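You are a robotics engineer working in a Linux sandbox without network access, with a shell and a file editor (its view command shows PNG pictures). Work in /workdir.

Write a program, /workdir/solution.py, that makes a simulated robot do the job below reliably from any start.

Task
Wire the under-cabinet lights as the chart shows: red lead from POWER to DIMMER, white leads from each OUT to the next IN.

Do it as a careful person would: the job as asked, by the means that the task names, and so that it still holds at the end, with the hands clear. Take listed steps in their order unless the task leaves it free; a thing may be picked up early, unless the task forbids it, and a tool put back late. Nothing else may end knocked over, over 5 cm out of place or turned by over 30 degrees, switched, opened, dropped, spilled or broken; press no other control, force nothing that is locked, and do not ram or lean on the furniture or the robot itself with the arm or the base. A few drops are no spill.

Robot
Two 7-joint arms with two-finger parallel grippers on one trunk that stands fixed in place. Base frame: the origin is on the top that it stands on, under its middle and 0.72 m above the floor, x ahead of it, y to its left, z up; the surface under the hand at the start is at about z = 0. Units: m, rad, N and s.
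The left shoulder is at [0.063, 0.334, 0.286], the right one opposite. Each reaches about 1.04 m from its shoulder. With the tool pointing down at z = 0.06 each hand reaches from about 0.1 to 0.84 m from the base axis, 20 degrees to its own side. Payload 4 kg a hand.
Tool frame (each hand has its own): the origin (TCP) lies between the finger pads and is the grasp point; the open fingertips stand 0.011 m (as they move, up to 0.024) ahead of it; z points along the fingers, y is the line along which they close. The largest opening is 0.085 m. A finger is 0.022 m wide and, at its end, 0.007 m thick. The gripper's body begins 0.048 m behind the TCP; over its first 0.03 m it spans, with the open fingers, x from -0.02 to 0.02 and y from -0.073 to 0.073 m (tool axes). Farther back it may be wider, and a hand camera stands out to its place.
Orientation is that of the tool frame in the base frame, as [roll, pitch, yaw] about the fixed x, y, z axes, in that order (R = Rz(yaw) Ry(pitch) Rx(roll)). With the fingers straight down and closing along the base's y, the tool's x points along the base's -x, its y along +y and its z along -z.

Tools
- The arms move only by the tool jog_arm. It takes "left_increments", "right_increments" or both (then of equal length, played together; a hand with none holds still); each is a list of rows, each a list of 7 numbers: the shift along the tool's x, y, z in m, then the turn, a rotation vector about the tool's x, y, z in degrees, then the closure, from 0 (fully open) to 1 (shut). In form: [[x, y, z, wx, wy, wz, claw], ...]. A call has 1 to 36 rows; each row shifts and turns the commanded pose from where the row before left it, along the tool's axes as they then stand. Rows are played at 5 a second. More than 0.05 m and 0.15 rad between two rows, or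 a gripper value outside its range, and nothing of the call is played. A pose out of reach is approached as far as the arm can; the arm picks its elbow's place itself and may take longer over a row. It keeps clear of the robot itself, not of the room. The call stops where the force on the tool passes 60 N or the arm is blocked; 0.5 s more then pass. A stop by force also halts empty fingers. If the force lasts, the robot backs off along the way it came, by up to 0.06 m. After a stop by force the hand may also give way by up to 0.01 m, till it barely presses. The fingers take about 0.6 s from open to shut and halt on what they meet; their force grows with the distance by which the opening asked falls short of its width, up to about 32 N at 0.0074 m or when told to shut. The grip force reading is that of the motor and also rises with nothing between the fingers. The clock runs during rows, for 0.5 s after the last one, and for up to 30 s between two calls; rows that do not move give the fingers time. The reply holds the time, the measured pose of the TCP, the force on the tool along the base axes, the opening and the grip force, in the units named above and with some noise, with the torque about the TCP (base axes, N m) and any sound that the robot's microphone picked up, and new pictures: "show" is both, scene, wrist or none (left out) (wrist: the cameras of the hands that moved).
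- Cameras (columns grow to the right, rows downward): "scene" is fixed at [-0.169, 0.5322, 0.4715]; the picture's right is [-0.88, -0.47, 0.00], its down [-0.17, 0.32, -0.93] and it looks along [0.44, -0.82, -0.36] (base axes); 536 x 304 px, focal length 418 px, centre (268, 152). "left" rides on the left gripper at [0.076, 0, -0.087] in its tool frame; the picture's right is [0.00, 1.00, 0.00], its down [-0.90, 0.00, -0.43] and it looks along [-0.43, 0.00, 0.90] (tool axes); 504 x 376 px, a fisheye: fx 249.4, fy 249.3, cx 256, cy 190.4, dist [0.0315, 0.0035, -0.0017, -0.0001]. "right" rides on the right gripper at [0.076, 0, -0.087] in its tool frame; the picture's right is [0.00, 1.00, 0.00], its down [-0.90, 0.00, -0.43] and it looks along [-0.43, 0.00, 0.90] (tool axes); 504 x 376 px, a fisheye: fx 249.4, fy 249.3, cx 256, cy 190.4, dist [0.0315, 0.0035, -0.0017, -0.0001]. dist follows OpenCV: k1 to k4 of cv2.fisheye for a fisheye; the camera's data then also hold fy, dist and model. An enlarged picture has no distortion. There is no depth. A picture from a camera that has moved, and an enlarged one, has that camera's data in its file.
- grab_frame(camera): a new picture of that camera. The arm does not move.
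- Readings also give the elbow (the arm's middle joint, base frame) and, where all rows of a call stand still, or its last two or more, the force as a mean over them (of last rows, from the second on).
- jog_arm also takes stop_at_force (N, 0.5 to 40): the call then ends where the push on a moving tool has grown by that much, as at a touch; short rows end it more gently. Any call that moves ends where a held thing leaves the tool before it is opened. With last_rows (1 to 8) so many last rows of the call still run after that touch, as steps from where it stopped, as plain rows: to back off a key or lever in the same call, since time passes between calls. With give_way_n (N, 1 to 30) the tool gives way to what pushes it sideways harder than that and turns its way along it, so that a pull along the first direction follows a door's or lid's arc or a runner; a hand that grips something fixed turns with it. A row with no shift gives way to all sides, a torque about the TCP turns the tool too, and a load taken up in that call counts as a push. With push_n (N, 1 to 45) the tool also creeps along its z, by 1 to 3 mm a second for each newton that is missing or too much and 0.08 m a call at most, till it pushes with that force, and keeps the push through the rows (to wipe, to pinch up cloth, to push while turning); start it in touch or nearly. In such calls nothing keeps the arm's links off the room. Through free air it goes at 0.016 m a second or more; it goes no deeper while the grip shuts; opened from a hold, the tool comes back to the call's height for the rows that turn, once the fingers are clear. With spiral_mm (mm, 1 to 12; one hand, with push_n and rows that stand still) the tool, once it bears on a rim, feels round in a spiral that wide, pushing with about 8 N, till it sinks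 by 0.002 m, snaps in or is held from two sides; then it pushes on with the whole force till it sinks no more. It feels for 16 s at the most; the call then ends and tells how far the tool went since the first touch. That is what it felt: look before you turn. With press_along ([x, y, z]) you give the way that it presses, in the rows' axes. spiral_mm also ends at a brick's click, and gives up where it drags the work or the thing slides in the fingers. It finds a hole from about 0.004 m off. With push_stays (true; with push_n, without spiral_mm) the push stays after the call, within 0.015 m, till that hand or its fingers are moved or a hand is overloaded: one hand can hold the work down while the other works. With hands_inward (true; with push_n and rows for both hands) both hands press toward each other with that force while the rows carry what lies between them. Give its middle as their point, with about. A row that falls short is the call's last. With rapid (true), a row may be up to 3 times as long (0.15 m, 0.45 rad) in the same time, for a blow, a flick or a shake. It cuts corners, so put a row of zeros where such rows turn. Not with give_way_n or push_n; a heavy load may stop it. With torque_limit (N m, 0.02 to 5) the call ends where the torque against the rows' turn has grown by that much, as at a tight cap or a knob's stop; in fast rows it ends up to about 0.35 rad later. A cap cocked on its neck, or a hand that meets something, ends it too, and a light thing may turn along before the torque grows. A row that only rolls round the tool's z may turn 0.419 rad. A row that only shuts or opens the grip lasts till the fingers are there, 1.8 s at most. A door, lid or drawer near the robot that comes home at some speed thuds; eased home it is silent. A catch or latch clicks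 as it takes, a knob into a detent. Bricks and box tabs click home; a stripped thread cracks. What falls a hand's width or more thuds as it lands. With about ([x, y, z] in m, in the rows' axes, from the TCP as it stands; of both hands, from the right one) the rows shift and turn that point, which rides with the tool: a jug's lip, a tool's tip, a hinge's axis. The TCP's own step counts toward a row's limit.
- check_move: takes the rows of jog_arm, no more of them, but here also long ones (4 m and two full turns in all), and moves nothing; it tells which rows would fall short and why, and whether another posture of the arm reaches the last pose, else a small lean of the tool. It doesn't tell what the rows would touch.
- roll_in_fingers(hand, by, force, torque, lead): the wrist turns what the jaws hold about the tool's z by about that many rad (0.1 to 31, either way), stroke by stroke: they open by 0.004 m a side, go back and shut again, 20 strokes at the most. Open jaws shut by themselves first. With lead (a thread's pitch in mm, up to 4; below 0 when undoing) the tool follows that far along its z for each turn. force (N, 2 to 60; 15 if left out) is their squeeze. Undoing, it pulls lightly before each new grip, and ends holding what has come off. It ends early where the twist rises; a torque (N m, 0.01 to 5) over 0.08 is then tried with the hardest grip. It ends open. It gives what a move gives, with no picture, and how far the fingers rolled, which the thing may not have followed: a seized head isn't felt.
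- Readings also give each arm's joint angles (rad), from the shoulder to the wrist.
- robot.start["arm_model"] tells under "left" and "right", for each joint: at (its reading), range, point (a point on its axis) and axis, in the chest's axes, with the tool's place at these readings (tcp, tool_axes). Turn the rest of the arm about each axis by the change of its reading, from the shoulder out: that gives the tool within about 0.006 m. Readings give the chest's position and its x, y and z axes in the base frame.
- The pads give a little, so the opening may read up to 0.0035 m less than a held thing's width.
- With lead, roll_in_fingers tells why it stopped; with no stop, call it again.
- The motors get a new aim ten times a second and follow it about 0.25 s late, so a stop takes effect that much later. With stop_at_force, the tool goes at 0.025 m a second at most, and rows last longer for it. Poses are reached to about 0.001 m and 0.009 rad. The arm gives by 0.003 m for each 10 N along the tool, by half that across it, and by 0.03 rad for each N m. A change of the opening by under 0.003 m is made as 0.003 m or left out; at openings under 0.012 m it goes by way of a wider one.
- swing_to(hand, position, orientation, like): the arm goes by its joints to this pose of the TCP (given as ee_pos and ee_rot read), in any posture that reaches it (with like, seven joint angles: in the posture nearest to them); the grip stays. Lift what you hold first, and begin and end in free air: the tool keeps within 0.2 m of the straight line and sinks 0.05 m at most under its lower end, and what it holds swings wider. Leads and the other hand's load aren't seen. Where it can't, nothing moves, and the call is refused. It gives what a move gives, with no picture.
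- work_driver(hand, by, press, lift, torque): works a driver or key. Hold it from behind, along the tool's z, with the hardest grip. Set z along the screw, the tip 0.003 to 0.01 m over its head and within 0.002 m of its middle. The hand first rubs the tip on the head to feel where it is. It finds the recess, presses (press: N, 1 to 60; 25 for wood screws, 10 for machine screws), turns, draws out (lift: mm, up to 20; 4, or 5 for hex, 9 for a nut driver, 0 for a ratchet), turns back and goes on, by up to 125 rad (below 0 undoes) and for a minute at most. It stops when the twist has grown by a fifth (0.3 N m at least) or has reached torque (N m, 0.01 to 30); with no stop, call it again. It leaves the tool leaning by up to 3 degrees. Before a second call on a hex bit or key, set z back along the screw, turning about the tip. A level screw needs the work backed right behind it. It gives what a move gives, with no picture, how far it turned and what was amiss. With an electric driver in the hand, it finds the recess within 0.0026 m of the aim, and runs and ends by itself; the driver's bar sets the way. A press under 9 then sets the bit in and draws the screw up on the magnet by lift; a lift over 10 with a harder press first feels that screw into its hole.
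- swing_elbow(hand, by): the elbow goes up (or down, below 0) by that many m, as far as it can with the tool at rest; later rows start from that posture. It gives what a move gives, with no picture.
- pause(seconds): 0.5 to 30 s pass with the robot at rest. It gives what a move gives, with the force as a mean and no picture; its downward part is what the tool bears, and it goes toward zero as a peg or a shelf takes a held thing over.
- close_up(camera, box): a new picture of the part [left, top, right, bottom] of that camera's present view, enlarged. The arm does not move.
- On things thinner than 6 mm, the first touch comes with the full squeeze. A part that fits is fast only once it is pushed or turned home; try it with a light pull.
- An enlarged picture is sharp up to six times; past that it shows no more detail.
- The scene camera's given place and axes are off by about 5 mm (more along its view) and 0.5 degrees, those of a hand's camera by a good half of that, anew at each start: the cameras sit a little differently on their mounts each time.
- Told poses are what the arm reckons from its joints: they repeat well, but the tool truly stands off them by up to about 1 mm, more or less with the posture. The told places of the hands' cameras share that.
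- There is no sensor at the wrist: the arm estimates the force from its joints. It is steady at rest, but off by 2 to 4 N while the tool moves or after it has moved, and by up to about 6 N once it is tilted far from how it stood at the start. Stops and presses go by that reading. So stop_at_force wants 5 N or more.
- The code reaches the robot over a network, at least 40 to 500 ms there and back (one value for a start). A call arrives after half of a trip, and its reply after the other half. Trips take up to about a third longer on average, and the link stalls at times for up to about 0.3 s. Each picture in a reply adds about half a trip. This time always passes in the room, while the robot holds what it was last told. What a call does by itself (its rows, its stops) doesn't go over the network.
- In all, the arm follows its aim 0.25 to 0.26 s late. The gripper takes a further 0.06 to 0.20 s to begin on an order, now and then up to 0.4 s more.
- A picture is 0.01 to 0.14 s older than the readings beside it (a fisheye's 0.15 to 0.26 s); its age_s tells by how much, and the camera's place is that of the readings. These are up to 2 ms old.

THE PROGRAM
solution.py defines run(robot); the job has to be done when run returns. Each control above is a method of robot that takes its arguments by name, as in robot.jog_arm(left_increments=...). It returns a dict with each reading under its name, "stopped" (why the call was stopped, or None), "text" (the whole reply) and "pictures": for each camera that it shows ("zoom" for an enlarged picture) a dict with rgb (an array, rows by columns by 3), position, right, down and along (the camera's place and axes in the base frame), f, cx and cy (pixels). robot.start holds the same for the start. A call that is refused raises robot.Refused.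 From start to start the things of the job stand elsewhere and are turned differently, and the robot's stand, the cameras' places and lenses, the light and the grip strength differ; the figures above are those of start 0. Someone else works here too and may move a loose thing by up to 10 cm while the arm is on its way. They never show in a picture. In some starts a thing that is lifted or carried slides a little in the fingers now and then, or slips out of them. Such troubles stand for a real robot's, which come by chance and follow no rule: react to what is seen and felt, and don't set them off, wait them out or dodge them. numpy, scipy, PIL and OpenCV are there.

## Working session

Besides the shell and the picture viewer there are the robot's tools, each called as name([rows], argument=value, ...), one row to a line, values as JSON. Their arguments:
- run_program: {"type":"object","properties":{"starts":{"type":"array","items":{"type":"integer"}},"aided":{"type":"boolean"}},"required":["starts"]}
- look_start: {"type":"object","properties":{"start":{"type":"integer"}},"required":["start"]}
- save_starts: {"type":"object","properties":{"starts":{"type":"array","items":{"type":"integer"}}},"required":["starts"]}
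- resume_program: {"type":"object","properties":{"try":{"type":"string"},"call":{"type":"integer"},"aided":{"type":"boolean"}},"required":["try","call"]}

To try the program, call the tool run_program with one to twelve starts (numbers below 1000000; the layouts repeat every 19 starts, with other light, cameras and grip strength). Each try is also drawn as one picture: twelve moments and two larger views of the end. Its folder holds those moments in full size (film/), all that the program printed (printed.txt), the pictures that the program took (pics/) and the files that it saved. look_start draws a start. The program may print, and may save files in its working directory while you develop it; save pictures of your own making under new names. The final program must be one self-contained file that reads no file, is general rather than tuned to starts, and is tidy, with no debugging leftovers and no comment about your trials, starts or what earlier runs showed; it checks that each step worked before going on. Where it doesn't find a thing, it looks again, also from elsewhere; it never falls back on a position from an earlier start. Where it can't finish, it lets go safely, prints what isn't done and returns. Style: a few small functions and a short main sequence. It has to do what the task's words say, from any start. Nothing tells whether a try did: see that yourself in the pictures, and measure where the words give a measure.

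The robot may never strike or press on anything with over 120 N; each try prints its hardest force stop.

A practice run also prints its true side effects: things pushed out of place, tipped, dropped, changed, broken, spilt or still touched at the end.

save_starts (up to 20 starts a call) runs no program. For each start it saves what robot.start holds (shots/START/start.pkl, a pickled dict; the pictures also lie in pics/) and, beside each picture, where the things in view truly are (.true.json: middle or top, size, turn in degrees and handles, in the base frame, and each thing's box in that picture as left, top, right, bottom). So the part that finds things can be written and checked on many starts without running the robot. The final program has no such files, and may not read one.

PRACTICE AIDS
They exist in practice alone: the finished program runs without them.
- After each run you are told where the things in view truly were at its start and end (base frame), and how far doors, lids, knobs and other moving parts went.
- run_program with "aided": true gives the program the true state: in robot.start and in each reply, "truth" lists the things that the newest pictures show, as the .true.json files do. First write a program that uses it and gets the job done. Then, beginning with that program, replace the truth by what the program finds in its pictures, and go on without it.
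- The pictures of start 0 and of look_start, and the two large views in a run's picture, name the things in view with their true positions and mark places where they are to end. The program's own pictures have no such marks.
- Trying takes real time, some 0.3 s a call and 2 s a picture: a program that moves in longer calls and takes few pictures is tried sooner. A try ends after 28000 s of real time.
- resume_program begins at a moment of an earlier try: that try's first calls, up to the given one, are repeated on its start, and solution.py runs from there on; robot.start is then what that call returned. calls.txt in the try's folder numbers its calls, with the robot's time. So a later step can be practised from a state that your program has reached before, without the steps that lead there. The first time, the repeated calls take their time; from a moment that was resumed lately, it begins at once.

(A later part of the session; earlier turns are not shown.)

```bash
cd /workdir && cat src/f_robot.py src/g_job.py
```

```text
# ---------------------------------------------------------------- the robot


class Setback(Exception):
    """A step did not work; the job goes on from a new look."""


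class Worker:
    """The robot, its latest readings, and what it has learnt of its cameras and the room."""

    def __init__(self, robot):
        self.robot, self.state = robot, robot.start
        self.opening = {hand: 0.085 for hand in HANDS}
        self.lens = {hand: View(robot.start["pictures"][hand], self.tool(hand), 0.085, np.eye(4)) for hand in HANDS}
        self.mount = {hand: np.eye(4) for hand in HANDS}
        self.sightings, self.heard = [], ""
        self.rng = np.random.default_rng(0)
        self.room = None
        self.stray, self.tried = None, []

    def call(self, name, **arguments):
        try:
            reply = getattr(self.robot, name)(**arguments)
        except self.robot.Refused as refusal:
            raise Setback(f"{name} was refused: {refusal}") from None
        self.state = {**self.state, **reply}
        self.heard += "".join(line for line in reply["text"].splitlines() if line.startswith("heard"))
        return reply

    def tool(self, hand):
        out = pose(self.state[hand + "_ee_pos"])
        out[:3, :3] = euler("xyz", self.state[hand + "_ee_rot"])
        return out

    def joints(self, hand):
        return np.array(self.state[hand + "_joint angles"])

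    def width(self, hand):
        return self.state[hand + "_width"]

    def rows(self, hand, rows, **options):
        """Play rows of (shift, turn) at the present opening; returns why they were stopped, or None."""
        claw = float(np.clip(1 - self.opening[hand] / 0.085, 0, 1))
        rows = [[*map(float, row[:3]), *map(float, np.degrees(row[3:])), claw] for row in rows]
        return self.call("jog_arm", **{hand + "_increments": rows}, **options)["stopped"]

    def jog(self, hand, tools, step=0.02, **options):
        """Go straight through tool poses; returns why the move was stopped, or None."""
        rows, here = [], self.tool(hand)
        for there in tools:
            change = unpose(inverse(here) @ there)
            count = int(max(length(change[:3]) / step, length(change[3:]) / 0.1)) + 1
            stations = [pose(*np.split(change * k / count, 2)) for k in range(count + 1)]
            rows += [unpose(inverse(a) @ b) for a, b in zip(stations, stations[1:])]
            here = there
        for first in range(0, len(rows), 36):
            stopped = self.rows(hand, rows[first:first + 36], **options)
            if stopped:
                return stopped
        return None

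    def force(self, hand):
        return np.array(self.state[hand + "_wrist_force"])

    def creep(self, hand, tool):
        """Go slowly to a tool pose; returns False if something firm is in the way."""
        before = self.force(hand)
        for _ in range(3):
            if not self.jog(hand, [tool], 0.005, stop_at_force=10):
                return True
            if length(self.force(hand) - before) > 6:
                break
        return length(self.tool(hand)[:3, 3] - tool[:3, 3]) < 0.0015

    def fingers(self, hand, opening):
        self.opening[hand] = opening
        self.rows(hand, np.zeros((2, 6)))

    def swing(self, hand, posture):
        """Go to a posture straight in the joints, in pieces short enough to keep to that line."""
        start = self.joints(hand)
        count = int(np.max(np.abs(posture - start) * EFFORT) / 0.7) + 1
        for like in np.linspace(start, posture, count + 1)[1:]:
            tool = forward(hand, like)[2][0]
            stopped = self.call("swing_to", hand=hand, position=tool[:3, 3].tolist(), like=like.tolist(),
                                orientation=Rotation.from_matrix(tool[:3, :3]).as_euler("xyz").tolist())["stopped"]
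            if stopped or length(self.tool(hand)[:3, 3] - tool[:3, 3]) > 0.02:
                raise Setback(f"the {hand} arm did not get through: {stopped}")

    def find_route(self, hand, start, goal, width, rule=None):
        """A way through free air on which rule(tool poses) holds; only near its ends may it pass close to things."""
        ends = np.clip([start, goal], LOWEST + 0.001, HIGHEST - 0.001)

        def spare(postures):
            tools = forward(hand, postures)[2]
            tips = tools[:, 2, 3] + 0.025 * tools[:, 2, 2]
            gap = np.minimum(self.room.clearance(hand, postures, width, 0.04), tips - 0.045)
            return gap if rule is None else np.minimum(gap, rule(tools))

        at_ends = spare(ends) - 0.003

        def allowed(postures):
            needed = np.min(at_ends + 0.04 * length((postures[:, None] - ends) * EFFORT), axis=1)
            return spare(postures) > np.minimum(needed, 0.012)

        return route(allowed, *ends, self.rng)

    def move(self, hand, goals, rule=None):
        """Go to the first of these postures to which there is a way, with the other arm parked."""
        if self.room.working not in (None, hand):
            self.park(self.room.working)
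        self.room.working = hand
        for goal in goals:
            stops = self.find_route(hand, self.joints(hand), goal, self.width(hand), rule)
            if stops:
                for posture in stops:
                    self.swing(hand, posture)
                return
        raise Setback(f"no free way for the {hand} arm")

    def park(self, hand):
        self.move(hand, [np.r_[PARKED[:6], 0.5 * self.joints(hand)[6]]])
        self.room.postures[hand], self.room.working = self.joints(hand), None

    def ranked(self, hand, tools, extra=0.0):
        """(cost, posture) of the best few ways to stand at one of these tool poses in free air."""
        postures, cost = rate_ways(self.room, hand, np.asarray(tools)[:, None], self.width(hand), 0.05)
        postures = postures[:, :, 0]
        cost = cost + np.reshape(extra, (-1, 1)) + 0.3 * length((postures - self.joints(hand)) * EFFORT)
        best = zip(*np.unravel_index(np.argsort(cost, axis=None)[:4], cost.shape))
        return [(cost[k], postures[k]) for k in best if np.isfinite(cost[k])]

    def picture(self, hand):
        self.call("pause", seconds=0.5)
        picture = self.call("grab_frame", camera=hand)["pictures"][hand]
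        return View(picture, self.tool(hand), self.width(hand), self.mount[hand])

    def enlarged(self, hand, point, radius, table):
        """An enlarged picture of the ball round a point."""
        lens = self.lens[hand]
        as_at_start = apply(lens.tool @ inverse(self.tool(hand) @ self.mount[hand]), point)
        half = np.clip(radius / length(as_at_start - lens.eye) * lens.focal[0], 42, 180)
        middle = np.clip(lens.project(as_at_start), half, np.subtract(lens.rgb.shape[1::-1], half))
        box = [int(edge) for edge in (*(middle - half), *(middle + half))]
        picture = self.call("close_up", camera=hand, box=box)["pictures"]["zoom"]
        return View(picture, self.tool(hand), self.width(hand), self.mount[hand], table)

    def look(self, point, distance, hands=HANDS, facings=(), weight=1.0):
        """A picture of a point from above; facings are the wanted yaws of its rows against the rail."""
        choices = []
        for hand in hands:
            camera = inverse(self.lens[hand].tool) @ self.lens[hand].camera
            yaws, tilts = (part.ravel() for part in np.meshgrid(np.arange(16) * np.pi / 8, (-0.5, -0.25, 0, 0.25)))
            cameras = np.array([flat_pose(*point, heading(self.room.rail) + yaw) @ pose(turn=(np.pi + tilt, 0, 0))
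                                @ pose((0, 0, -distance), (-0.2, 0, 0)) for yaw, tilt in zip(yaws, tilts)])
            sight = np.linspace(point, cameras[:, :3, 3], 12)[2:]
            extra = np.where(self.room.distance(sight, hand).min(0) > 0.015, 2 * tilts ** 2, 3)
            extra += weight * np.min([np.abs(wrap(yaws - facing)) for facing in facings], axis=0) if facings else 0
            choices += [(cost + 1.5 * (self.room.working not in (None, hand)), hand, posture)
                        for cost, posture in self.ranked(hand, cameras @ inverse(camera), extra)]
        if not choices:
            raise Setback("no hand can get a look there")
        choices.sort(key=lambda choice: choice[0])
        hand = choices[0][1]
        self.move(hand, [posture for _, who, posture in choices if who == hand])
        return self.picture(hand)

    def calibrate(self, hand):
        """Fit the rail's pose and the seat of the cameras to pictures of the modules from three sides."""
        if any(who == hand for who, *_ in self.sightings):
            return
        spots = apply(self.room.rail, [(u, 0.04, 0.038) for u in (0.1, 0.2, 0.3)])
        spot = spots[np.argmin(np.abs(length(spots - SHOULDER[hand]) - 0.5))]
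        facings = [0, np.pi / 2, np.pi, -np.pi / 2]
        for _ in range(3):
            view = self.look(spot, 0.26, [hand], facings, 3.0)
            facings.remove(min(facings, key=lambda f: abs(wrap(heading(view.camera) - heading(self.room.rail) - f))))
            found, information, matched = fit_outline(view, view.edges["white"], MODULE_PARTS, self.room.rail,
                                                      (0.02, 0.02, 0.01, 0.03, 0.03, 0.03),
                                                      (0.012, 0.006, 0.003, 0.002), 0.005)
            if matched > 0.6:
                self.sightings.append((hand, view.tool, inverse(view.shift) @ found, information))
                self.room.rail, self.mount = adjust(self.room.rail, self.sightings)


def adjust(rail, sightings):
    """The rail's pose and the cameras' mounts that best explain all sightings of the rail."""
    def unpack(x):
        return rail @ flat_pose(*x[:4]), {hand: pose(*x[4 + 6 * k:10 + 6 * k].reshape(2, 3)) for k, hand in enumerate(HANDS)}

    def misses(x):
        place, mounts = unpack(x)
        out = [[place[2, 3] / 0.0005], x[4:] / np.tile(np.repeat([0.003, 0.005], 3), 2)]
        for hand, tool, seen, information in sightings:
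            spread = np.linalg.inv(information + np.eye(6)) + np.diag(np.repeat([0.0005, 0.0015], 3) ** 2)
            miss = unpose(inverse(place) @ tool @ mounts[hand] @ inverse(tool) @ seen)
            out.append(np.linalg.solve(np.linalg.cholesky(spread), miss))
        return np.concatenate(out)

    return unpack(least_squares(misses, np.zeros(16), loss="soft_l1", f_scale=2, x_scale=0.003).x)


# ---------------------------------------------------------------- finding things

PLACES = [(0.135, 0.18), (0.135, -0.1), (-0.1, 0.18), (0.38, 0.18), (-0.15, -0.15), (0.42, -0.15)]


def survey(worker):
    """Find the rail from above the start, park both arms, and find the chart."""
    for hand in HANDS:
        tool = worker.tool(hand)
        worker.jog(hand, [shifted(tool, (0, 0, max(0.38 - tool[2, 3], 0)))], 0.03)
    views, starts = [], {hand: worker.joints(hand) for hand in HANDS}
    for k, (nod, turn) in enumerate(((0, 0), (0.4, 0), (0.2, 0.8), (0.2, 1.6), (0, 2.4))):
        for hand in HANDS:
            if k:
                posture = starts[hand] + (0, 0, 0, 0, 0, nod, -np.sign(starts[hand][6]) * turn)
                worker.swing(hand, np.clip(posture, LOWEST, HIGHEST))
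            views.append(worker.picture(hand))
        rail = find_rail(views) if k else None
        if rail is not None:
            worker.room = Room(rail, {hand: worker.joints(hand) for hand in HANDS})
            for hand in HANDS:
                worker.park(hand)
            return
    raise Setback("the rail with the lights is not to be seen")


def in_sight(room, view, point):
    """Whether a point is on the open bench, with nothing known between it and the camera."""
    sight = point + np.arange(0, 0.25, 0.008)[:, None] * unit(view.eye - point)
    seated = [rod_distance(sight, *apply(seat(room.rail, socket), [(PLUG_FRONT, 0, 0), (PLUG_TAIL, 0, 0)]), 0.008)
              for socket in room.plugged]
    on_bench = box_distance(apply(inverse(room.rail), point)[:2], *BENCH) == 0
    return on_bench and np.min([room.distance(sight, room.working), *seated]) > 0.003


def loose_plugs(room, view, colour, middle, reach):
    return [(score, plug) for score, plug in spot_plugs(view, colour, room, middle, reach)
            if score > 0.62 and in_sight(room, view, plug[:3, 3])]


def look_over(worker, colour, place):
    """Look down on a place of the bench: find the chart if it shows, and return the loose plugs of a colour."""
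    room = worker.room
    view = worker.look(apply(room.rail, (*place, 0)), 0.46 if place == PLACES[0] else 0.38, facings=(0, np.pi), weight=2.0)
    score, chart = find_chart([view], room.rail)
    if score > 0.7:
        room.chart = chart
    return loose_plugs(room, view, colour, apply(room.rail, (0.135, 0.08, 0)), (0.64, 0.42))


def look_for_tail(worker, colour, socket, attempt):
    """The loose plug of the lead that is in a socket."""
    room = worker.room
    anchor = apply(seat(room.rail, socket), (PLUG_TAIL, 0, 0))
    middle = (0.35 * anchor + 0.65 * worker.stray) * (1, 1, 0)
    view = worker.look(middle, 0.3, facings=[attempt * np.pi / 2] if attempt else ())
    plugs = [(score, plug) for score, plug in loose_plugs(room, view, colour, anchor, (0.3, 0.3))
             if length(apply(plug, (PLUG_TAIL, 0, 0)) - anchor) < CABLE + 0.02
             and apply(inverse(room.rail), plug[:3, 3])[1] < 0]
    if not plugs:
        raise Setback(f"the loose end of the lead in {socket} is not to be seen")
    return max(plugs, key=lambda found: found[0])[1]


def measure_plug(worker, hand, colour, expected):
    """The exact pose of the plug that should lie under the hand."""
    wide = worker.picture(hand)
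    spots = [plug for _, plug in spot_plugs(wide, colour, worker.room, expected[:3, 3], (0.07, 0.07))
             if length(plug[:3, 3] - expected[:3, 3]) < 0.02 and abs(heading(inverse(expected) @ plug)) < 0.5]
    if not spots:
        raise Setback("the plug is no longer where it was seen")
    view = worker.enlarged(hand, spots[0][:3, 3], 0.035, wide.table)
    plug, _, matched = fit_outline(view, view.edges[colour], PLUG_PARTS, spots[0], (0.005, 0.005, 0.0003, 0.01, 0.01, 0.2),
                                   (0.004, 0.002, 0.001, 0.001), 0.0012)
    if matched < 0.45:
        raise Setback("what lies there is not a plug lying flat")
    return flat_pose(*plug[:2, 3], PLUG_HALF, heading(plug))


# ---------------------------------------------------------------- handling a plug


def take(worker, plan, colour):
    """Grip the plan's plug and lift it clear of the bench; returns the tool's pose in the plug's frame."""
    hand = plan.hand
    if worker.opening[hand] != OPEN:
        worker.fingers(hand, OPEN)
    plug = measure_plug(worker, hand, colour, plan.plug)
    _, near, around, lifted = pick_way(plug, plan.grip)
    worker.jog(hand, [near, around @ pose((0, 0, -0.016))])
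    worker.tried.append(plug[:3, 3])
    if not worker.creep(hand, around):
        raise Setback("the fingers do not get round the plug")
    worker.fingers(hand, 0)
    grip = inverse(plug) @ worker.tool(hand)
    if not 0.0105 < worker.width(hand) < 0.015:
        raise Setback(f"the fingers closed to {worker.width(hand)} m, which is no plug")
    grip[1, 3] = 0
    worker.enlarged(hand, plug[:3, 3], 0.02, worker.lens[hand].table)
    worker.jog(hand, [lifted])
    return grip


def carry_lead(worker, plan):
    """Lift a whole lead by its plug, carry it hanging, and lay it out before the socket."""
    hand, room = plan.hand, worker.room
    held = inverse(plan.grip)

    def hanging(tools):
        plugs = tools @ held
        lead = (plugs @ (-0.07, 0, 0, 1))[:, None, :3] - np.linspace((0, 0, 0.05), (0, 0, 0.24), 5)
        return np.minimum(plugs[:, 2, 3] - CARRY_HEIGHT + 0.04, room.distance(lead, hand).min(1) - 0.015)

    tops = np.array([pose(apply(plan.plug, (-back, 0, CARRY_HEIGHT))) @ pose(turn=tilt) @ flat_pose(0, 0, 0, heading(plan.plug))
                     for back in (0.03, 0.1) for tilt in itertools.product((-0.6, -0.3, 0, 0.3, 0.6), (-0.6, -0.3, 0, 0.3, 0.6), (0,))]) @ plan.grip
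    worker.move(hand, [posture for _, posture in worker.ranked(hand, tops, 30 * np.maximum(-hanging(tops), 0))])
    worker.move(hand, [plan.lay[0]], hanging)
    worker.stray = (worker.tool(hand) @ held)[:3, 3] - 0.04 * room.rail[:3, 1]
    for posture in (*plan.lay[1:], plan.put):
        worker.swing(hand, posture)


def tether(room, hand, grip, socket):
    """A rule for a plug whose lead is in a socket: how much of the lead is to spare."""
    anchor = apply(seat(room.rail, socket), (PLUG_TAIL, 0, 0))

    def slack(tools):
        tails = (tools @ inverse(grip) @ (PLUG_TAIL, 0, 0, 1))[:, :3]
        line = np.linspace(anchor, tails, 8)[2:]
        return np.minimum(CABLE - 0.02 - length(tails - anchor), room.robot_distance(line, hand).min(0) + 0.03)

    return slack


def press(worker, hand, grip, home):
    """Push the held plug on step by step until it has snapped in or sticks; returns how far it is from home."""
    def short():
        return -(inverse(home) @ worker.tool(hand) @ inverse(grip))[0, 3]

    step = np.r_[0.0015 * grip[0, :3], 0, 0, 0]
    first, steps = short(), 0
    while steps < 36:
        snapped = "snap" in worker.heard
        count = 1 if snapped else 2 if steps else 6
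        worker.rows(hand, [step] * count)
        steps += count
        push = -home[:3, 0] @ worker.force(hand)
        if snapped or short() < -0.003 or push > (13 if short() > PIN - 0.0012 else 40):
            break
    left = short()
    worker.rows(hand, [-step * (steps - (first - left) / 0.0015) / 4] * 4)
    return left


def plug_in(worker, plan, grip):
    """Bring the held plug to its socket and press it home; where the pin meets the rim, feel for the hole."""
    hand = plan.hand
    worker.call("pause", seconds=0.5)
    worker.enlarged(hand, (worker.tool(hand) @ inverse(grip))[:3, 3], 0.02, worker.lens[hand].table)
    home = seat(worker.room.rail, plan.socket, plan.roll)
    _, above, before, _ = socket_way(home) @ grip
    worker.heard = ""
    worker.jog(hand, [above])
    if not worker.creep(hand, before):
        raise Setback("something is in the way before the socket")
    worker.jog(hand, [before])
    if press(worker, hand, grip, home) > PIN - 0.0012:
        worker.rows(hand, np.zeros((3, 6)), push_n=9, spiral_mm=5, press_along=grip[0, :3].tolist())
        felt = home.copy()
        felt[:3, 3] = apply(worker.tool(hand) @ inverse(grip), (PLUG_FRONT + PIN, 0, 0))
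        worker.jog(hand, [felt @ pose((-PLUG_FRONT - PIN, 0, 0)) @ grip])
        press(worker, hand, grip, home)
    if "snap" not in worker.heard:
        raise Setback("the plug did not snap in")
    worker.room.plugged.add(plan.socket)


def let_go(worker, hand):
    """Open the fingers a little and draw them back."""
    worker.fingers(hand, AJAR)
    worker.jog(hand, [worker.tool(hand) @ pose((0, 0, -0.07))])


def give_back(worker, plan):
    """Free the hand after a setback; a plug that it still holds is first brought down to the bench."""
    hand = plan.hand
    plug = worker.tool(hand) @ inverse(plan.grip)
    if worker.opening[hand] == 0 and worker.width(hand) > 0.002:
        if plug[2, 3] < 0.04:
            worker.jog(hand, [plug @ pose((-0.006, 0, 0)) @ plan.grip], 0.003)
        else:
            worker.move(hand, [plan.pick])
            worker.creep(hand, shifted(plan.plug, (0, 0, 0.006)) @ plan.grip)
            worker.stray = plan.plug[:3, 3]
    elif worker.opening[hand] == 0:
        worker.stray = plug[:3, 3]
    let_go(worker, hand)


# ---------------------------------------------------------------- the job


def carry_out(worker, plan, colour, carry):
    """Take the plan's plug, carry it to its socket and plug it in; the hand is free afterwards in any case."""
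    worker.calibrate(plan.hand)
    worker.move(plan.hand, [plan.pick])
    try:
        grip = take(worker, plan, colour)
        carry(grip)
        plug_in(worker, plan, grip)
    except Setback:
        give_back(worker, plan)
        raise
    let_go(worker, plan.hand)


def plug_first(worker, puts, lays, colour, sockets, attempt):
    """Find a loose lead and put one of its plugs into one of two sockets."""
    room = worker.room
    places = PLACES if worker.stray is None else [tuple(apply(inverse(room.rail), worker.stray)[:2])] + PLACES
    plugs = [(1 - score + 0.7 * sum(length(plug[:3, 3] - spot) < 0.02 for spot in worker.tried)
              - 3 * (apply(inverse(room.rail), plug[:3, 3])[1] < 0), plug)
             for score, plug in look_over(worker, colour, places[max(attempt - 1, 0) % len(places)])]
    plans = first_plans(room, puts, lays, plugs, sockets) if plugs and room.chart is not None else []
    if not plans:
        raise Setback(f"no {colour} plug is to be seen that a hand can take")
    carry_out(worker, plans[0], colour, lambda grip: carry_lead(worker, plans[0]))


def plug_second(worker, puts, colour, first, second, attempt):
    """Find the loose end of the lead in the first socket and put it into the second."""
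    room = worker.room
    plans = second_plans(room, puts, look_for_tail(worker, colour, first, attempt), first, second)
    if not plans:
        raise Setback("no hand can take the loose end where it lies")
    plan = plans[0]
    carry_out(worker, plan, colour, lambda grip: worker.move(plan.hand, [plan.put], tether(room, plan.hand, grip, first)))


def keep_trying(step, times):
    """Call step(attempt) until it goes through; returns whether it did."""
    for attempt in range(times):
        try:
            step(attempt)
            return True
        except Setback as setback:
            print("setback:", setback)
    return False


def wire(worker, puts, lays, colour, sockets):
    """Put one lead between two sockets."""
    worker.stray, worker.tried = None, []
    if keep_trying(lambda attempt: plug_first(worker, puts, lays, colour, sockets, attempt), 4):
        first, second = sorted(sockets, key=lambda socket: socket not in worker.room.plugged)
        return keep_trying(lambda attempt: plug_second(worker, puts, colour, first, second, attempt), 4)
    return False


def run(robot):
    worker = Worker(robot)
    survey(worker)
    room = worker.room
    look_over(worker, "red", PLACES[0])
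    worker.calibrate(room.working)
    puts = {(hand, socket): rate_puts(room, hand, socket) for hand in HANDS for socket in SOCKETS}
    lays = {a: rate_lays(room, puts, a, b) for _, *pair in WIRING for a, b in (pair, pair[::-1])}
    for colour, *sockets in wiring_order(room, puts, lays):
        if not wire(worker, puts, lays, colour, sockets):
            break
    worker.park(room.working)
```

```bash
cd /workdir; ls dev; cat dev/build.sh dev/traced.py dev/trace.py dev/rep.sh; cat dev/revive.py dev/x4.py dev/t27.py dev/ld.py; ls runs 2>/dev/null | tail -5; ls
```

```text
all0.py
build.sh
geo.py
kin.py
ld.py
lib0.py
lib1.py
limits.pkl
limits2.pkl
m0.png
m1.png
m2.png
m3.png
m4.png
mont.py
rails.pkl
rails2.pkl
rep.sh
revive.py
s.png
s2.png
sheet.py
src_v1
sv.py
t1.py
t10.py
t11.py
t12.py
t13.py
t14.py
t15.py
t16.py
t17.py
t18.py
t19.py
t2.py
t20.py
t21.py
t22.py
t23.py
t24.py
t25.py
t26.py
t27.py
t3.py
t4.py
t5.py
t6.py
t7.py
t8.py
t9.py
things.pkl
top.py
trace.py
traced.py
x1.py
x2.py
x3.py
x4.py
#!/bin/bash
# build.sh [final]
cd /workdir
cat src/*.py > solution.py
if [ "$1" != final ]; then cat dev/traced.py dev/trace.py >> solution.py; [ -n "$1" ] && cat "$1" >> solution.py; fi
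python -c "compile(open('/workdir/solution.py').read(),'s','exec')" && wc -l solution.py

TRACED = "survey look_over look_for_tail measure_plug take carry_lead plug_in let_go wiring_order give_back".split()


# ================================================================ development tracing (not part of the final program)
import pickle as _pickle, time as _time, traceback as _traceback
np.set_printoptions(precision=4, suppress=True, linewidth=200)
_log = open("log.txt", "w", buffering=1)
_count = [0]


def _say(*a):
    print(*a, file=_log)


def _short(r):
    return " | ".join(l for l in r["text"].split("\n") if not l.startswith(("left", "right", "chest", "t:")))[:330]


_call = Worker.call


def _traced(self, name, **kw):
    try:
        r = _call(self, name, **kw)
    except Setback as e:
        _count[0] += 1
        _say(_count[0], "REFUSED", name, kw, e)
        raise
    _count[0] += 1
    h = kw.get("hand") or kw.get("camera") or ("left" if "left_increments" in kw else "right" if "right_increments" in kw else None)
    st = self.state
    if name in ("grab_frame", "close_up"):
        p = r["pictures"]["zoom" if name == "close_up" else h]
        room = self.room
        _pickle.dump(dict(p=p, hand=h, st={k: v for k, v in st.items() if k not in ("pictures", "text")}, mount=self.mount[h],
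                          rail=room and room.rail, chart=room and room.chart, plugged=room and set(room.plugged), step=list(_stack)),
                     open(f"v{_count[0]:03d}.pkl", "wb"))
        _say(_count[0], name, h)
    elif name == "swing_to":
        _say(_count[0], f"t{st['t']:.0f} swing", h[0], st[h + "_ee_pos"], np.round(kw["like"], 2).tolist(), "dq", round(float(np.abs(self.joints(h) - kw["like"]).max()), 2), st[h + "_wrist_force"], st[h + "_width"], _short(r))
    elif _quiet[0]:
        pass
    elif name == "jog_arm":
        _say(_count[0], f"t{st['t']:.0f} jog", h[0], len(kw[h + "_increments"]), {k: v for k, v in kw.items() if "incr" not in k and k != "press_along"}, st[h + "_ee_pos"], np.round(self.joints(h), 2).tolist(), st[h + "_wrist_force"], st[h + "_width"], _short(r))
    elif name != "pause":
        _say(_count[0], name, _short(r))
    return r


Worker.call = _traced
_stack = []


def _describe(x):
    if isinstance(x, Plan):
        g = int(np.argmin(np.abs(GRIP_POSES - x.grip).sum((1, 2))))
        return f"[{x.cost:.1f} {x.hand} {x.socket} side{GRIPS[g][0]} lean{np.degrees(GRIPS[g][1]):.0f} roll{np.degrees(x.roll):.0f} plug{_describe(x.plug)}]"
    if isinstance(x, np.ndarray) and x.shape == (4, 4):
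        if _worker and _worker[0].room and abs(x[2, 2] - 1) < 0.3:
            y = inverse(_worker[0].room.rail) @ x
            return f"(u{y[0, 3]:.4f} v{y[1, 3]:.4f} z{y[2, 3]:.4f} h{np.degrees(heading(y)):.0f})"
        return str(unpose(x))
    if isinstance(x, (list, tuple)):
        return "[" + " ".join(_describe(y) for y in x[:8]) + "]"
    if isinstance(x, float):
        return f"{x:.2f}"
    return str(x) if isinstance(x, (str, int, bool)) or x is None else "."


_worker = []


def _wrap(name):
    f = globals()[name]

    def g(*a, **k):
        if a and isinstance(a[0], Worker):
            _worker[:] = [a[0]]
        _stack.append(name)
        _say(">>", name, *[_describe(x) for x in a if isinstance(x, (Plan, str, int))])
        t = _time.process_time()
        try:
            out = f(*a, **k)
        except Setback as e:
            _say("!!", name, e)
            raise
        finally:
            _stack.pop()
        _say("<<", name, _describe(out), f"cpu {_time.process_time() - t:.1f}")
        return out
    globals()[name] = g


for _name in TRACED:
    if _name in globals():
        _wrap(_name)
_adjust = adjust


def adjust(rail, sightings):
    place, mounts = _adjust(rail, sightings)
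    _say("   adjust", place[:3, 3], round(np.degrees(heading(place)), 2), [(1000 * unpose(m)).round(1).tolist() for m in mounts.values()],
         "resid", [(1000 * unpose(inverse(place) @ t @ mounts[h] @ inverse(t) @ s)).round(1).tolist() for h, t, s, _ in sightings[-3:]])
    return place, mounts


_fit = fit_outline


def fit_outline(view, image, parts, guess, *a, **k):
    out = _fit(view, image, parts, guess, *a, **k)
    _say("   fit", "modules" if parts is MODULE_PARTS else "plug", round(float(out[2]), 2), (1000 * unpose(inverse(guess) @ out[0])).round(1).tolist())
    return out


_press = press


def press(worker, hand, grip, home):
    curve, rows = [], worker.rows

    def spy(*a, **k):
        out = rows(*a, **k)
        d = 1000 * unpose(inverse(home) @ worker.tool(hand) @ inverse(grip))
        curve.append((d, home[:3, :3].T @ worker.state[hand + "_wrist_force"], "snap" in worker.heard))
        return out
    _say("   press from", (1000 * unpose(inverse(home) @ worker.tool(hand) @ inverse(grip))).round(1))
    worker.rows = spy
    _quiet[0] = True
    try:
        return _press(worker, hand, grip, home)
    finally:
        _quiet[0] = False
        del worker.rows
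        _say("   press", _count[0], " ".join(f"{d[0]:.1f}:{-f[0]:.0f}{'*' * s}" for d, f, s in curve), "end", curve[-1][0].round(1), curve[-1][1].round(1))


_quiet = [False]
_run = run


def run(robot):
    try:
        _run(robot)
    except Exception:
        print(_traceback.format_exc()[-900:])
    w = _worker[0]
    print("END t", w.state["t"], "calls", _count[0], "plugged", w.room and len(w.room.plugged))
#!/bin/bash
# rep.sh RUN : short report
for d in /workdir/runs/$1*; do echo "== $(basename $d) $(tail -1 $d/printed.txt)"
grep -h "^!!\|REFUSED\|stopped" $d/log.txt | cut -c1-${2:-170} | uniq
grep -h "   press [0-9]" $d/log.txt | python -c "
import sys,re
o=[]
for l in sys.stdin:
    p=re.findall(r'(-?\d+\.\d):(-?\d+)(\*?)',l);e=re.search(r'end \[(.*?)\]',l).group(1).split()
    o.append(f\"{max(int(x[1]) for x in p[:-2] or p)}N{'' if p[-1][2] else ' NOSNAP'}({e[0]},{e[1]},{e[2]})\")
print('  ',*o)"
done
def revive(robot, rail, h, opening=0.022, chart=None):
    w = Worker.__new__(Worker); w.robot=robot; w.state=robot.start; w.opening={k:0.085 for k in HANDS}; w.opening[h]=opening
    w.heard=""; w.mount={k:np.eye(4) for k in HANDS}; w.rng=np.random.default_rng(0); w.sightings=[]; w.stray=None; w.tried=[]
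    w.room=Room(rail,{k:w.joints(k) for k in HANDS}); w.room.working=h; w.room.chart=chart
    w.lens={k:View(robot.grab_frame(camera=k)["pictures"][k], w.tool(k), w.width(k), np.eye(4)) for k in HANDS}
    _worker[:]=[w]
    return w
def revive(robot, rail, h, opening=0.022, chart=None):
    w = Worker.__new__(Worker); w.robot=robot; w.state=robot.start; w.opening={k:0.085 for k in HANDS}; w.opening[h]=opening
    w.heard=""; w.mount={k:np.eye(4) for k in HANDS}; w.rng=np.random.default_rng(0); w.sightings=[]; w.stray=None; w.tried=[]
    w.room=Room(rail,{k:w.joints(k) for k in HANDS}); w.room.working=h; w.room.chart=chart
    w.lens={k:View(robot.grab_frame(camera=k)["pictures"][k], w.tool(k), w.width(k), np.eye(4)) for k in HANDS}
    _worker[:]=[w]
    return w
def run(robot):
    h="right"; w=revive(robot, flat_pose(0.4369,-0.0885,0,np.radians(-4.95)), h, 0); R=w.room.rail
    G=grip_pose(1,0)
    def at(u,v,z,yaw=90): return R @ flat_pose(u,v,z,np.radians(yaw)) @ G
    A=np.array([-0.113,-0.037,0.026]); uf=-0.027
    def taut(d,yaw=90,L=0.21):
        t=A+L*unit(np.array(d,float)); y=np.radians(yaw); return (t[0]+0.0245*np.cos(y),t[1]+0.0245*np.sin(y),t[2],yaw)
    # the left hand looks from the side
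    w.room.working=None
    cam=inverse(w.lens["left"].tool) @ w.lens["left"].camera
    p=apply(R,(-0.08,-0.03,0.02))
    cams=np.array([flat_pose(*p,heading(R)+y) @ pose(turn=(np.pi-0.75,0,0)) @ pose((0,0,-0.33)) for y in (-np.pi/2,-np.pi/2+0.2,-np.pi/2-0.2)])
    w.room.postures["right"]=w.joints("right")
    w.move("left",[q for _,q in w.ranked("left",cams@inverse(cam))])
    def go(*pts):
        s=w.jog(h,[at(*p) for p in pts],0.015)
        if s: print(s)
    def show():
        w.call("pause",seconds=0.5); w.enlarged("left",p,0.11,np.zeros(3))
    end=[(uf,-0.0235,0.056),(uf,-0.0235,0.026)]
    go((uf,-0.03,0.13,60))
    for path in ([taut((0.2,0.93,0.3)),(uf+0.03,0.08,0.06),(uf+0.02,-0.0,0.06)],
                 [taut((0.15,0.55,0.8)),(uf,0.06,0.06)],
                 [taut((0.0,0.93,0.3)),(uf-0.04,0.1,0.06),(uf-0.02,0.02,0.06)],
                 [taut((0.5,0.8,0.2),60),(uf+0.07,0.04,0.06,0),(uf+0.05,-0.02,0.06,45)],
                 [taut((0.2,0.93,0.3),130),(uf+0.01,0.08,0.06,170),(uf+0.01,-0.0,0.06,130)],
                 [taut((0.95,0.1,0.2),20),(uf+0.08,-0.03,0.06,90)]):
        go((uf,0,0.12)); go(path[0]); show(); go(*path[1:]); show(); go(*end); show()
        go(end[0])
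exec(open('/workdir/dev/ld.py').read())
import time
R=pickle.load(open('/workdir/dev/rails.pkl','rb'))
for f in sorted(glob.glob('/workdir/runs/0[12]*_start*/log.txt')):
    vs=sorted(glob.glob(os.path.dirname(f)+'/v*.pkl'));s=int(f.split('start')[1].split('/')[0])
    if len(vs)>12 and 'adjust' in open(f).read(): R[s]=pickle.load(open(vs[-1],'rb'))['rail']
pickle.dump(R,open('/workdir/dev/rails2.pkl','wb'))
for s in (0,1,2,11,18,4,6):
    room=Room(R[s],{h:PARKED for h in HANDS});room.chart=R[s]@pose((0.1,0.3,0))
    print('layout',s,apply(inverse(R[s]),(0.06,-0.33,0))[:2])
    for so in SOCKETS:
        out=[]
        for STANDOFF in (0.0045,0.002):
          for h in HANDS:
            P,c=rate_puts(room,h,so);c=c+GRIP_COSTS[:,None,None];g,r,b=np.unravel_index(c.argmin(),c.shape)
            gap=room.clearance(h,P[g,r,b],HOLD,0.033).min()
            out.append(f"{h[0]} {c.min():.1f} s{GRIPS[g][0]} l{np.degrees(GRIPS[g][1]):.0f} r{np.degrees(ROLLS[r]):.0f} g{gap*1000:.1f} n{np.isfinite(c).any(2).sum()}" if np.isfinite(c.min()) else h[0]+' -')
        if any(o.endswith('-') for o in out[:2]) and (all(o.endswith('-') for o in out[:2]) or min(int(o.split('n')[-1]) for o in out[:2] if 'n' in o)<25) or max([int(o.split('n')[-1]) for o in out[:2] if 'n' in o]+[0])<25: print('   ',so,' | '.join(out))
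import glob,pickle,sys,os
src=''.join(open(f).read() for f in sorted(glob.glob('/workdir/src/*.py')))
exec(compile(src,'src','exec'))
np.set_printoptions(precision=4,suppress=True,linewidth=170)
def toolof(st,h):
    T=np.eye(4);T[:3,:3]=Rotation.from_euler('xyz',st[h+'_ee_rot']).as_matrix();T[:3,3]=st[h+'_ee_pos'];return T
def mk(p,st,h,corr=np.eye(4),table=None):
    v=View(p,toolof(st,h),st[h+'_width'],corr,table);v.hand=h
    return v
def survey_views(s):
    d=glob.glob(f'/workdir/runs/00[67]_start{s}')[0];out=[]
    for f in sorted(glob.glob(d+'/p0*.pkl')):
        p,st,_=pickle.load(open(f,'rb'));out.append(mk(p,st,f.split('_')[-1][:-4]))
    return out
def draw(v,P,col=(0,255,0),im=None,k=1):
    if im is None: im=cv2.resize(v.rgb.astype(np.uint8),None,fx=k,fy=k,interpolation=cv2.INTER_CUBIC)
    for u in v.project(np.asarray(P)):
        u=(u+0.5)*k-0.5
        if 0<=u[0]<im.shape[1]-1 and 0<=u[1]<im.shape[0]-1: im[int(round(u[1])),int(round(u[0]))]=col
    return im
def sheet(ims,cols,f='/workdir/dev/s.png'):
    ims=[np.dstack([i]*3) if i.ndim==2 else i for i in ims]
    H=max(i.shape[0] for i in ims);W=max(i.shape[1] for i in ims)
    o=np.zeros(((len(ims)+cols-1)//cols*H,cols*W,3),np.uint8)
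    for k,i in enumerate(ims): o[k//cols*H:k//cols*H+i.shape[0],k%cols*W:k%cols*W+i.shape[1]]=i
    cv2.imwrite(f,o[:,:,::-1])
def truth0(s):
    import json;T={}
    for c in ['scene','left','right']:
        for t in json.load(open(f'/workdir/shots/{s}/pics/000_{c}.true.json'))['things']: T[(t['name'],tuple(t['centre']))]=t
    return list(T.values())
def loadv(f,table=None):
    d=pickle.load(open(f,'rb'));v=mk(d['p'],d['st'],d['hand'],d['mount'],table);v.d=d;v.name=os.path.basename(f)[:-4];return v
def views_of(run):
    out=[];tab={}
    for f in sorted(glob.glob(f'/workdir/runs/{run}*/v*.pkl'),key=lambda f:int(os.path.basename(f)[1:-4])):
        d=pickle.load(open(f,'rb'));z=d['p'].get('model')!='fisheye'
        try: v=loadv(f,tab.get(d['hand']) if z else None)
        except Exception: v=loadv(f,np.zeros(3))
        tab[d['hand']]=v.table;out.append(v)
    return out
def label(v,im=None):
    im=v.rgb.astype(np.uint8).copy() if im is None else im
    cv2.putText(im,v.name+' '+(v.d['step'][-1] if v.d['step'] else ''),(5,18),0,0.6,(255,255,0),2);return im
026_start17
026_start18
027_start15
028_start14
029_start14
dev
pics
runs
shots
solution.py
src
start0
```

```bash
cd /workdir && for r in 020 021 022 023 024 025 026; do dev/rep.sh $r 110 2>/dev/null | grep -v "^!!" | cut -c1-230; done; grep -h "gripper_force" -r runs/026_start17/calls.txt | head -3; head -c 600 runs/026_start17/calls.txt; cat dev/sv.py dev/top.py
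```

```text
== 020_start0 END t 637.3 calls 347 plugged 3
   19N(-0.6,0.1,-1.) 17N(-0.5,0.4,-0.7) 1N NOSNAP(4.1,-12.4,26.9) 3N NOSNAP(3.2,-12.3,29.1) 19N(-1.2,0.3,-0.8)
== 020_start10 END t 466.7 calls 279 plugged 8
   10N(-0.4,-0.4,-0.7) 10N(-0.6,-0.6,-0.8) 16N(-1.3,-0.5,-0.9) 15N(-0.8,-0.4,-1.) 18N(-0.7,-0.3,-1.1) 17N(-0.5,-0.3,-0.8) 9N(-0.9,-0.7,-0.5) 14N(-1.,-0.5,-0.9)
== 020_start2 END t 546.8 calls 319 plugged 5
   12N(-1.5,0.4,-0.2) 21N(-0.6,-0.,-1.1) 12N(-0.9,0.2,-0.6) 20N(-0.6,0.1,-0.8) 31N(-0.1,0.6,-0.5) 1N NOSNAP(5.2,0.2,27.2) -1N NOSNAP(5.6,0.,24.8)
== 020_start3 END t 481.1 calls 287 plugged 8
   13N(-0.3,-0.7,-0.8) 20N(-0.3,-0.4,-0.9) 11N(-0.,-0.2,-1.3) 18N(-0.4,-0.,-1.3) 10N(-0.5,-0.6,-0.6) 14N(-1.2,-0.3,-0.8) 20N(-0.2,-0.7,-0.9) 12N(-0.8,-0.7,-0.6)
== 020_start4 END t 254.8 calls 124 plugged 1
   10N(-1.,-1.1,-1.) 13N NOSNAP(-8.4,-0.6,2.5) 26N NOSNAP(-8.3,-0.8,2.7)
== 020_start7 END t 533.8 calls 296 plugged 8
   17N NOSNAP(-7.1,-0.3,-1.5) 23N(-1.2,-0.4,-1.3) 11N(-0.9,-0.2,-0.8) 11N(-1.2,-0.3,-1.) 10N(-0.7,-0.4,-0.8) 21N(-0.6,-0.,-1.) 17N(-0.9,0.1,-0.5) 19N(-0.3,0.1,-1.) 15N(-0.7,0.3,-0.9)
== 020_start8 END t 444.1 calls 301 plugged 8
149 t235 jog l 6 {'stop_at_force': 10} [0.2488, 0.1404, 0.0604] [0.89, 0.5, -0.01, 2.25, 0.18, 0.58, 0.32] [0.
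150 t236 jog l 3 {'stop_at_force': 10} [0.249, 0.1401, 0.0601] [0.89, 0.51, -0.01, 2.25, 0.18, 0.58, 0.32] [1.
151 t237 jog l 3 {'stop_at_force': 10} [0.2494, 0.1394, 0.0598] [0.89, 0.51, -0.01, 2.25, 0.19, 0.58, 0.32] [0
   23N(-1.3,-0.1,-1.2) 12N(-1.,-0.5,-1.) 23N(-0.9,-0.5,-0.6) 11N(-1.5,-0.2,-1.) 13N(-0.7,-0.3,-0.9) 11N(-0.9,-0.2,-0.9) 19N(-0.6,-0.3,-1.1) 19N(-1.7,-0.3,-0.9)
== 020_start9 END t 605.7 calls 301 plugged 8
   9N(0.2,-0.7,-0.5) 13N(-0.6,-0.9,-0.5) 12N(-0.6,-0.9,-0.8) 20N(-0.8,-0.6,-0.5) 23N(-0.2,0.3,-1.) 14N(0.,0.2,-0.7) 8N(-0.5,-0.1,-1.) 14N(-0.4,-0.3,-0.7)
== 021_start2 dict_keys(['stopped', 'text', 'every row is in reach', 'pictures'])
  
== 022_start2 [ 0.1397 -0.3564  0.0477] [-0.037  0.709  0.012  2.442  0.117  0.658  0.021] [-1.6  0.   1.8]
  
== 023_start2 (0, 0, -0.004) 2 [0.1411, -0.3567, 0.0544] [-0.037, 0.681, 0.01, 2.442, 0.115, 0.681, 0.021] ["right joints allow a turn about the tool's z of: [1.047, 0.0]"]
  
== 024_start12 340 right hand would fall short: row 1, 2, 3 (row 1: joint 4 at its end (1 is at the shoulder); short by 0.022 m and 0.105 rad; no clear posture reaches the last pose from here)
  
== 025_start14 700
  
== 026_start13 END t 254.8 calls 136 plugged 1
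87 t156 jog l 3 {'push_n': 9, 'spiral_mm': 5} [0.1326, -0.015, 0.0475] [1.36, 0.56, 0.0, 2.14, -0.02, 0.46, -1
136 t255 swing l [0.1094, -0.033, 0.212] [1.06, 0.22, 0.05, 1.41, -0.02, 0.54, -0.09] dq 0.61 [-2.7, -0.2, -1.
   25N(-0.6,-1.2,-0.7) 18N NOSNAP(-11.1,1.,0.4) 20N NOSNAP(-8.8,-1.1,2.7) 39N NOSNAP(2.6,-1.1,1.7)
== 026_start14 END t 502.2 calls 321 plugged 8
177 t279 jog r 6 {'stop_at_force': 10} [0.5966, -0.1266, 0.0569] [0.35, 0.87, -0.01, 1.35, 0.02, 0.92, 1.12] [
178 t280 jog r 3 {'stop_at_force': 10} [0.5962, -0.127, 0.0556] [0.35, 0.88, -0.01, 1.34, 0.02, 0.93, 1.11] [-
179 t281 jog r 3 {'stop_at_force': 10} [0.5965, -0.1268, 0.0552] [0.35, 0.88, -0.02, 1.35, 0.02, 0.92, 1.12] [
   11N(0.1,-0.7,-0.8) 17N(-1.9,-0.7,-0.5) 18N(-0.8,-0.8,0.5) 19N(-0.3,-0.7,-1.) 17N(-0.7,-0.9,-1.1) 25N(0.1,-0.7,-3.1) 19N(-0.3,-0.5,-0.2) 19N(-0.7,-0.,-0.9)
== 026_start15 END t 476.2 calls 290 plugged 8
   19N(-0.6,-0.6,-0.8) 18N(-0.3,-0.7,-1.) 16N(-0.7,-0.7,-1.1) 22N(0.3,-0.9,-1.1) 17N(-0.2,-0.8,-1.) 9N(-0.,-0.7,-1.1) 10N(0.9,-1.2,-1.4) 16N(0.8,-1.1,-0.8)
== 026_start16 END t 487.5 calls 235 plugged 6
   12N(0.7,0.9,-1.4) 13N(1.1,0.6,-1.4) 20N(-1.3,1.2,-0.9) 11N(-0.1,1.2,-0.9) 18N(-1.6,1.1,-0.9) 17N(-1.3,0.8,-0.8)
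== 026_start17 END t 585.3 calls 318 plugged 8
87 t180 jog r 6 {'stop_at_force': 10} [0.2307, 0.3066, 0.0437] [1.31, 1.09, 0.02, 0.89, -0.01, 1.16, -1.54] [0
   13N(-1.3,-1.2,-0.8) 12N(-2.,-1.,-0.8) 11N(-0.6,-1.,-0.8) 13N(-1.2,-1.,-1.2) 10N(0.5,-0.8,-1.1) 17N(-1.3,-0.8,-1.) 20N(-0.9,-0.2,-1.1) 24N(-0.7,-0.6,-0.2)
== 026_start18 END t 269.0 calls 140 plugged 1
   15N(-1.2,-0.6,-1.1) 12N NOSNAP(-8.1,-0.7,2.2) 24N NOSNAP(-8.4,-0.6,2.4)
1 1.4 s jog_arm
2 2.6 s jog_arm
3 3.8 s pause
4 4.1 s grab_frame
5 5.6 s pause
6 5.9 s grab_frame
7 8.3 s swing_to
8 9.8 s pause
9 10.1 s grab_frame
10 12.4 s swing_to
11 13.7 s pause
12 14.0 s grab_frame
13 18.9 s swing_to
14 23.2 s swing_to
15 27.2 s swing_to
16 30.2 s swing_to
17 33.2 s swing_to
18 36.8 s swing_to
19 40.4 s swing_to
20 41.7 s pause
21 42.0 s grab_frame
22 46.8 s swing_to
23 48.1 s pause
24 48.4 s grab_frame
25 54.9 s swing_to
26 56.2 s pause
27 56.6 s grab_frame
28 63.9 s swing_to
29 65.2 s pause
30 65.5 s grab_frame
31 72.6 s swing_to
32 74.0 s pause
33 74.3 s grab_frame
3# sv.py RUN n n n ... : sheet of the pictures with these call numbers
exec(open('/workdir/dev/ld.py').read())
ims=[];S=int(os.environ.get("S",420))
args=sys.argv[1:];run=None
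for a in args:
    if '_' in a: run=a;continue
    d=pickle.load(open(f'/workdir/runs/{run}/v{int(a):03d}.pkl','rb'))
    im=np.ascontiguousarray(d['p']['rgb']).copy()
    k=S/max(im.shape[:2]) if d['p'].get('model')!='fisheye' else S/504
    im=cv2.resize(im,None,fx=k,fy=k,interpolation=cv2.INTER_AREA)
    cv2.putText(im,f"{run[4:]}:{a} {d['step'][-1] if d['step'] else ''}",(5,18),0,0.55,(255,255,0),2);ims.append(im)
sheet(ims,min(int(os.environ.get("C",4)),len(ims)))
# top.py RUN u0 u1 v0 v1 [n...] : rectified top views of the fisheye pictures of a run
exec(open('/workdir/dev/ld.py').read())
u0,u1,v0,v1=map(float,sys.argv[2:6]);want=[int(a) for a in sys.argv[6:]]
ims=[]
for f in sorted(glob.glob(f'/workdir/runs/{sys.argv[1]}*/v*.pkl')):
    if want and int(f[-7:-4]) not in want: continue
    d=pickle.load(open(f,'rb'))
    if d['p'].get('model')!='fisheye': continue
    v=loadv(f);g=Grid(d['rail'],(u0,v0),(u1,v1),0.0005,0.004)
    im=v.sample(v.rgb,g.points).astype(np.uint8)
    im[::40,::5]=0;im[::5,::40]=0
    ims.append(label(v,np.ascontiguousarray(im[::-1])))
sheet(ims,min(len(ims),max(1,1700//ims[0].shape[1])))
```

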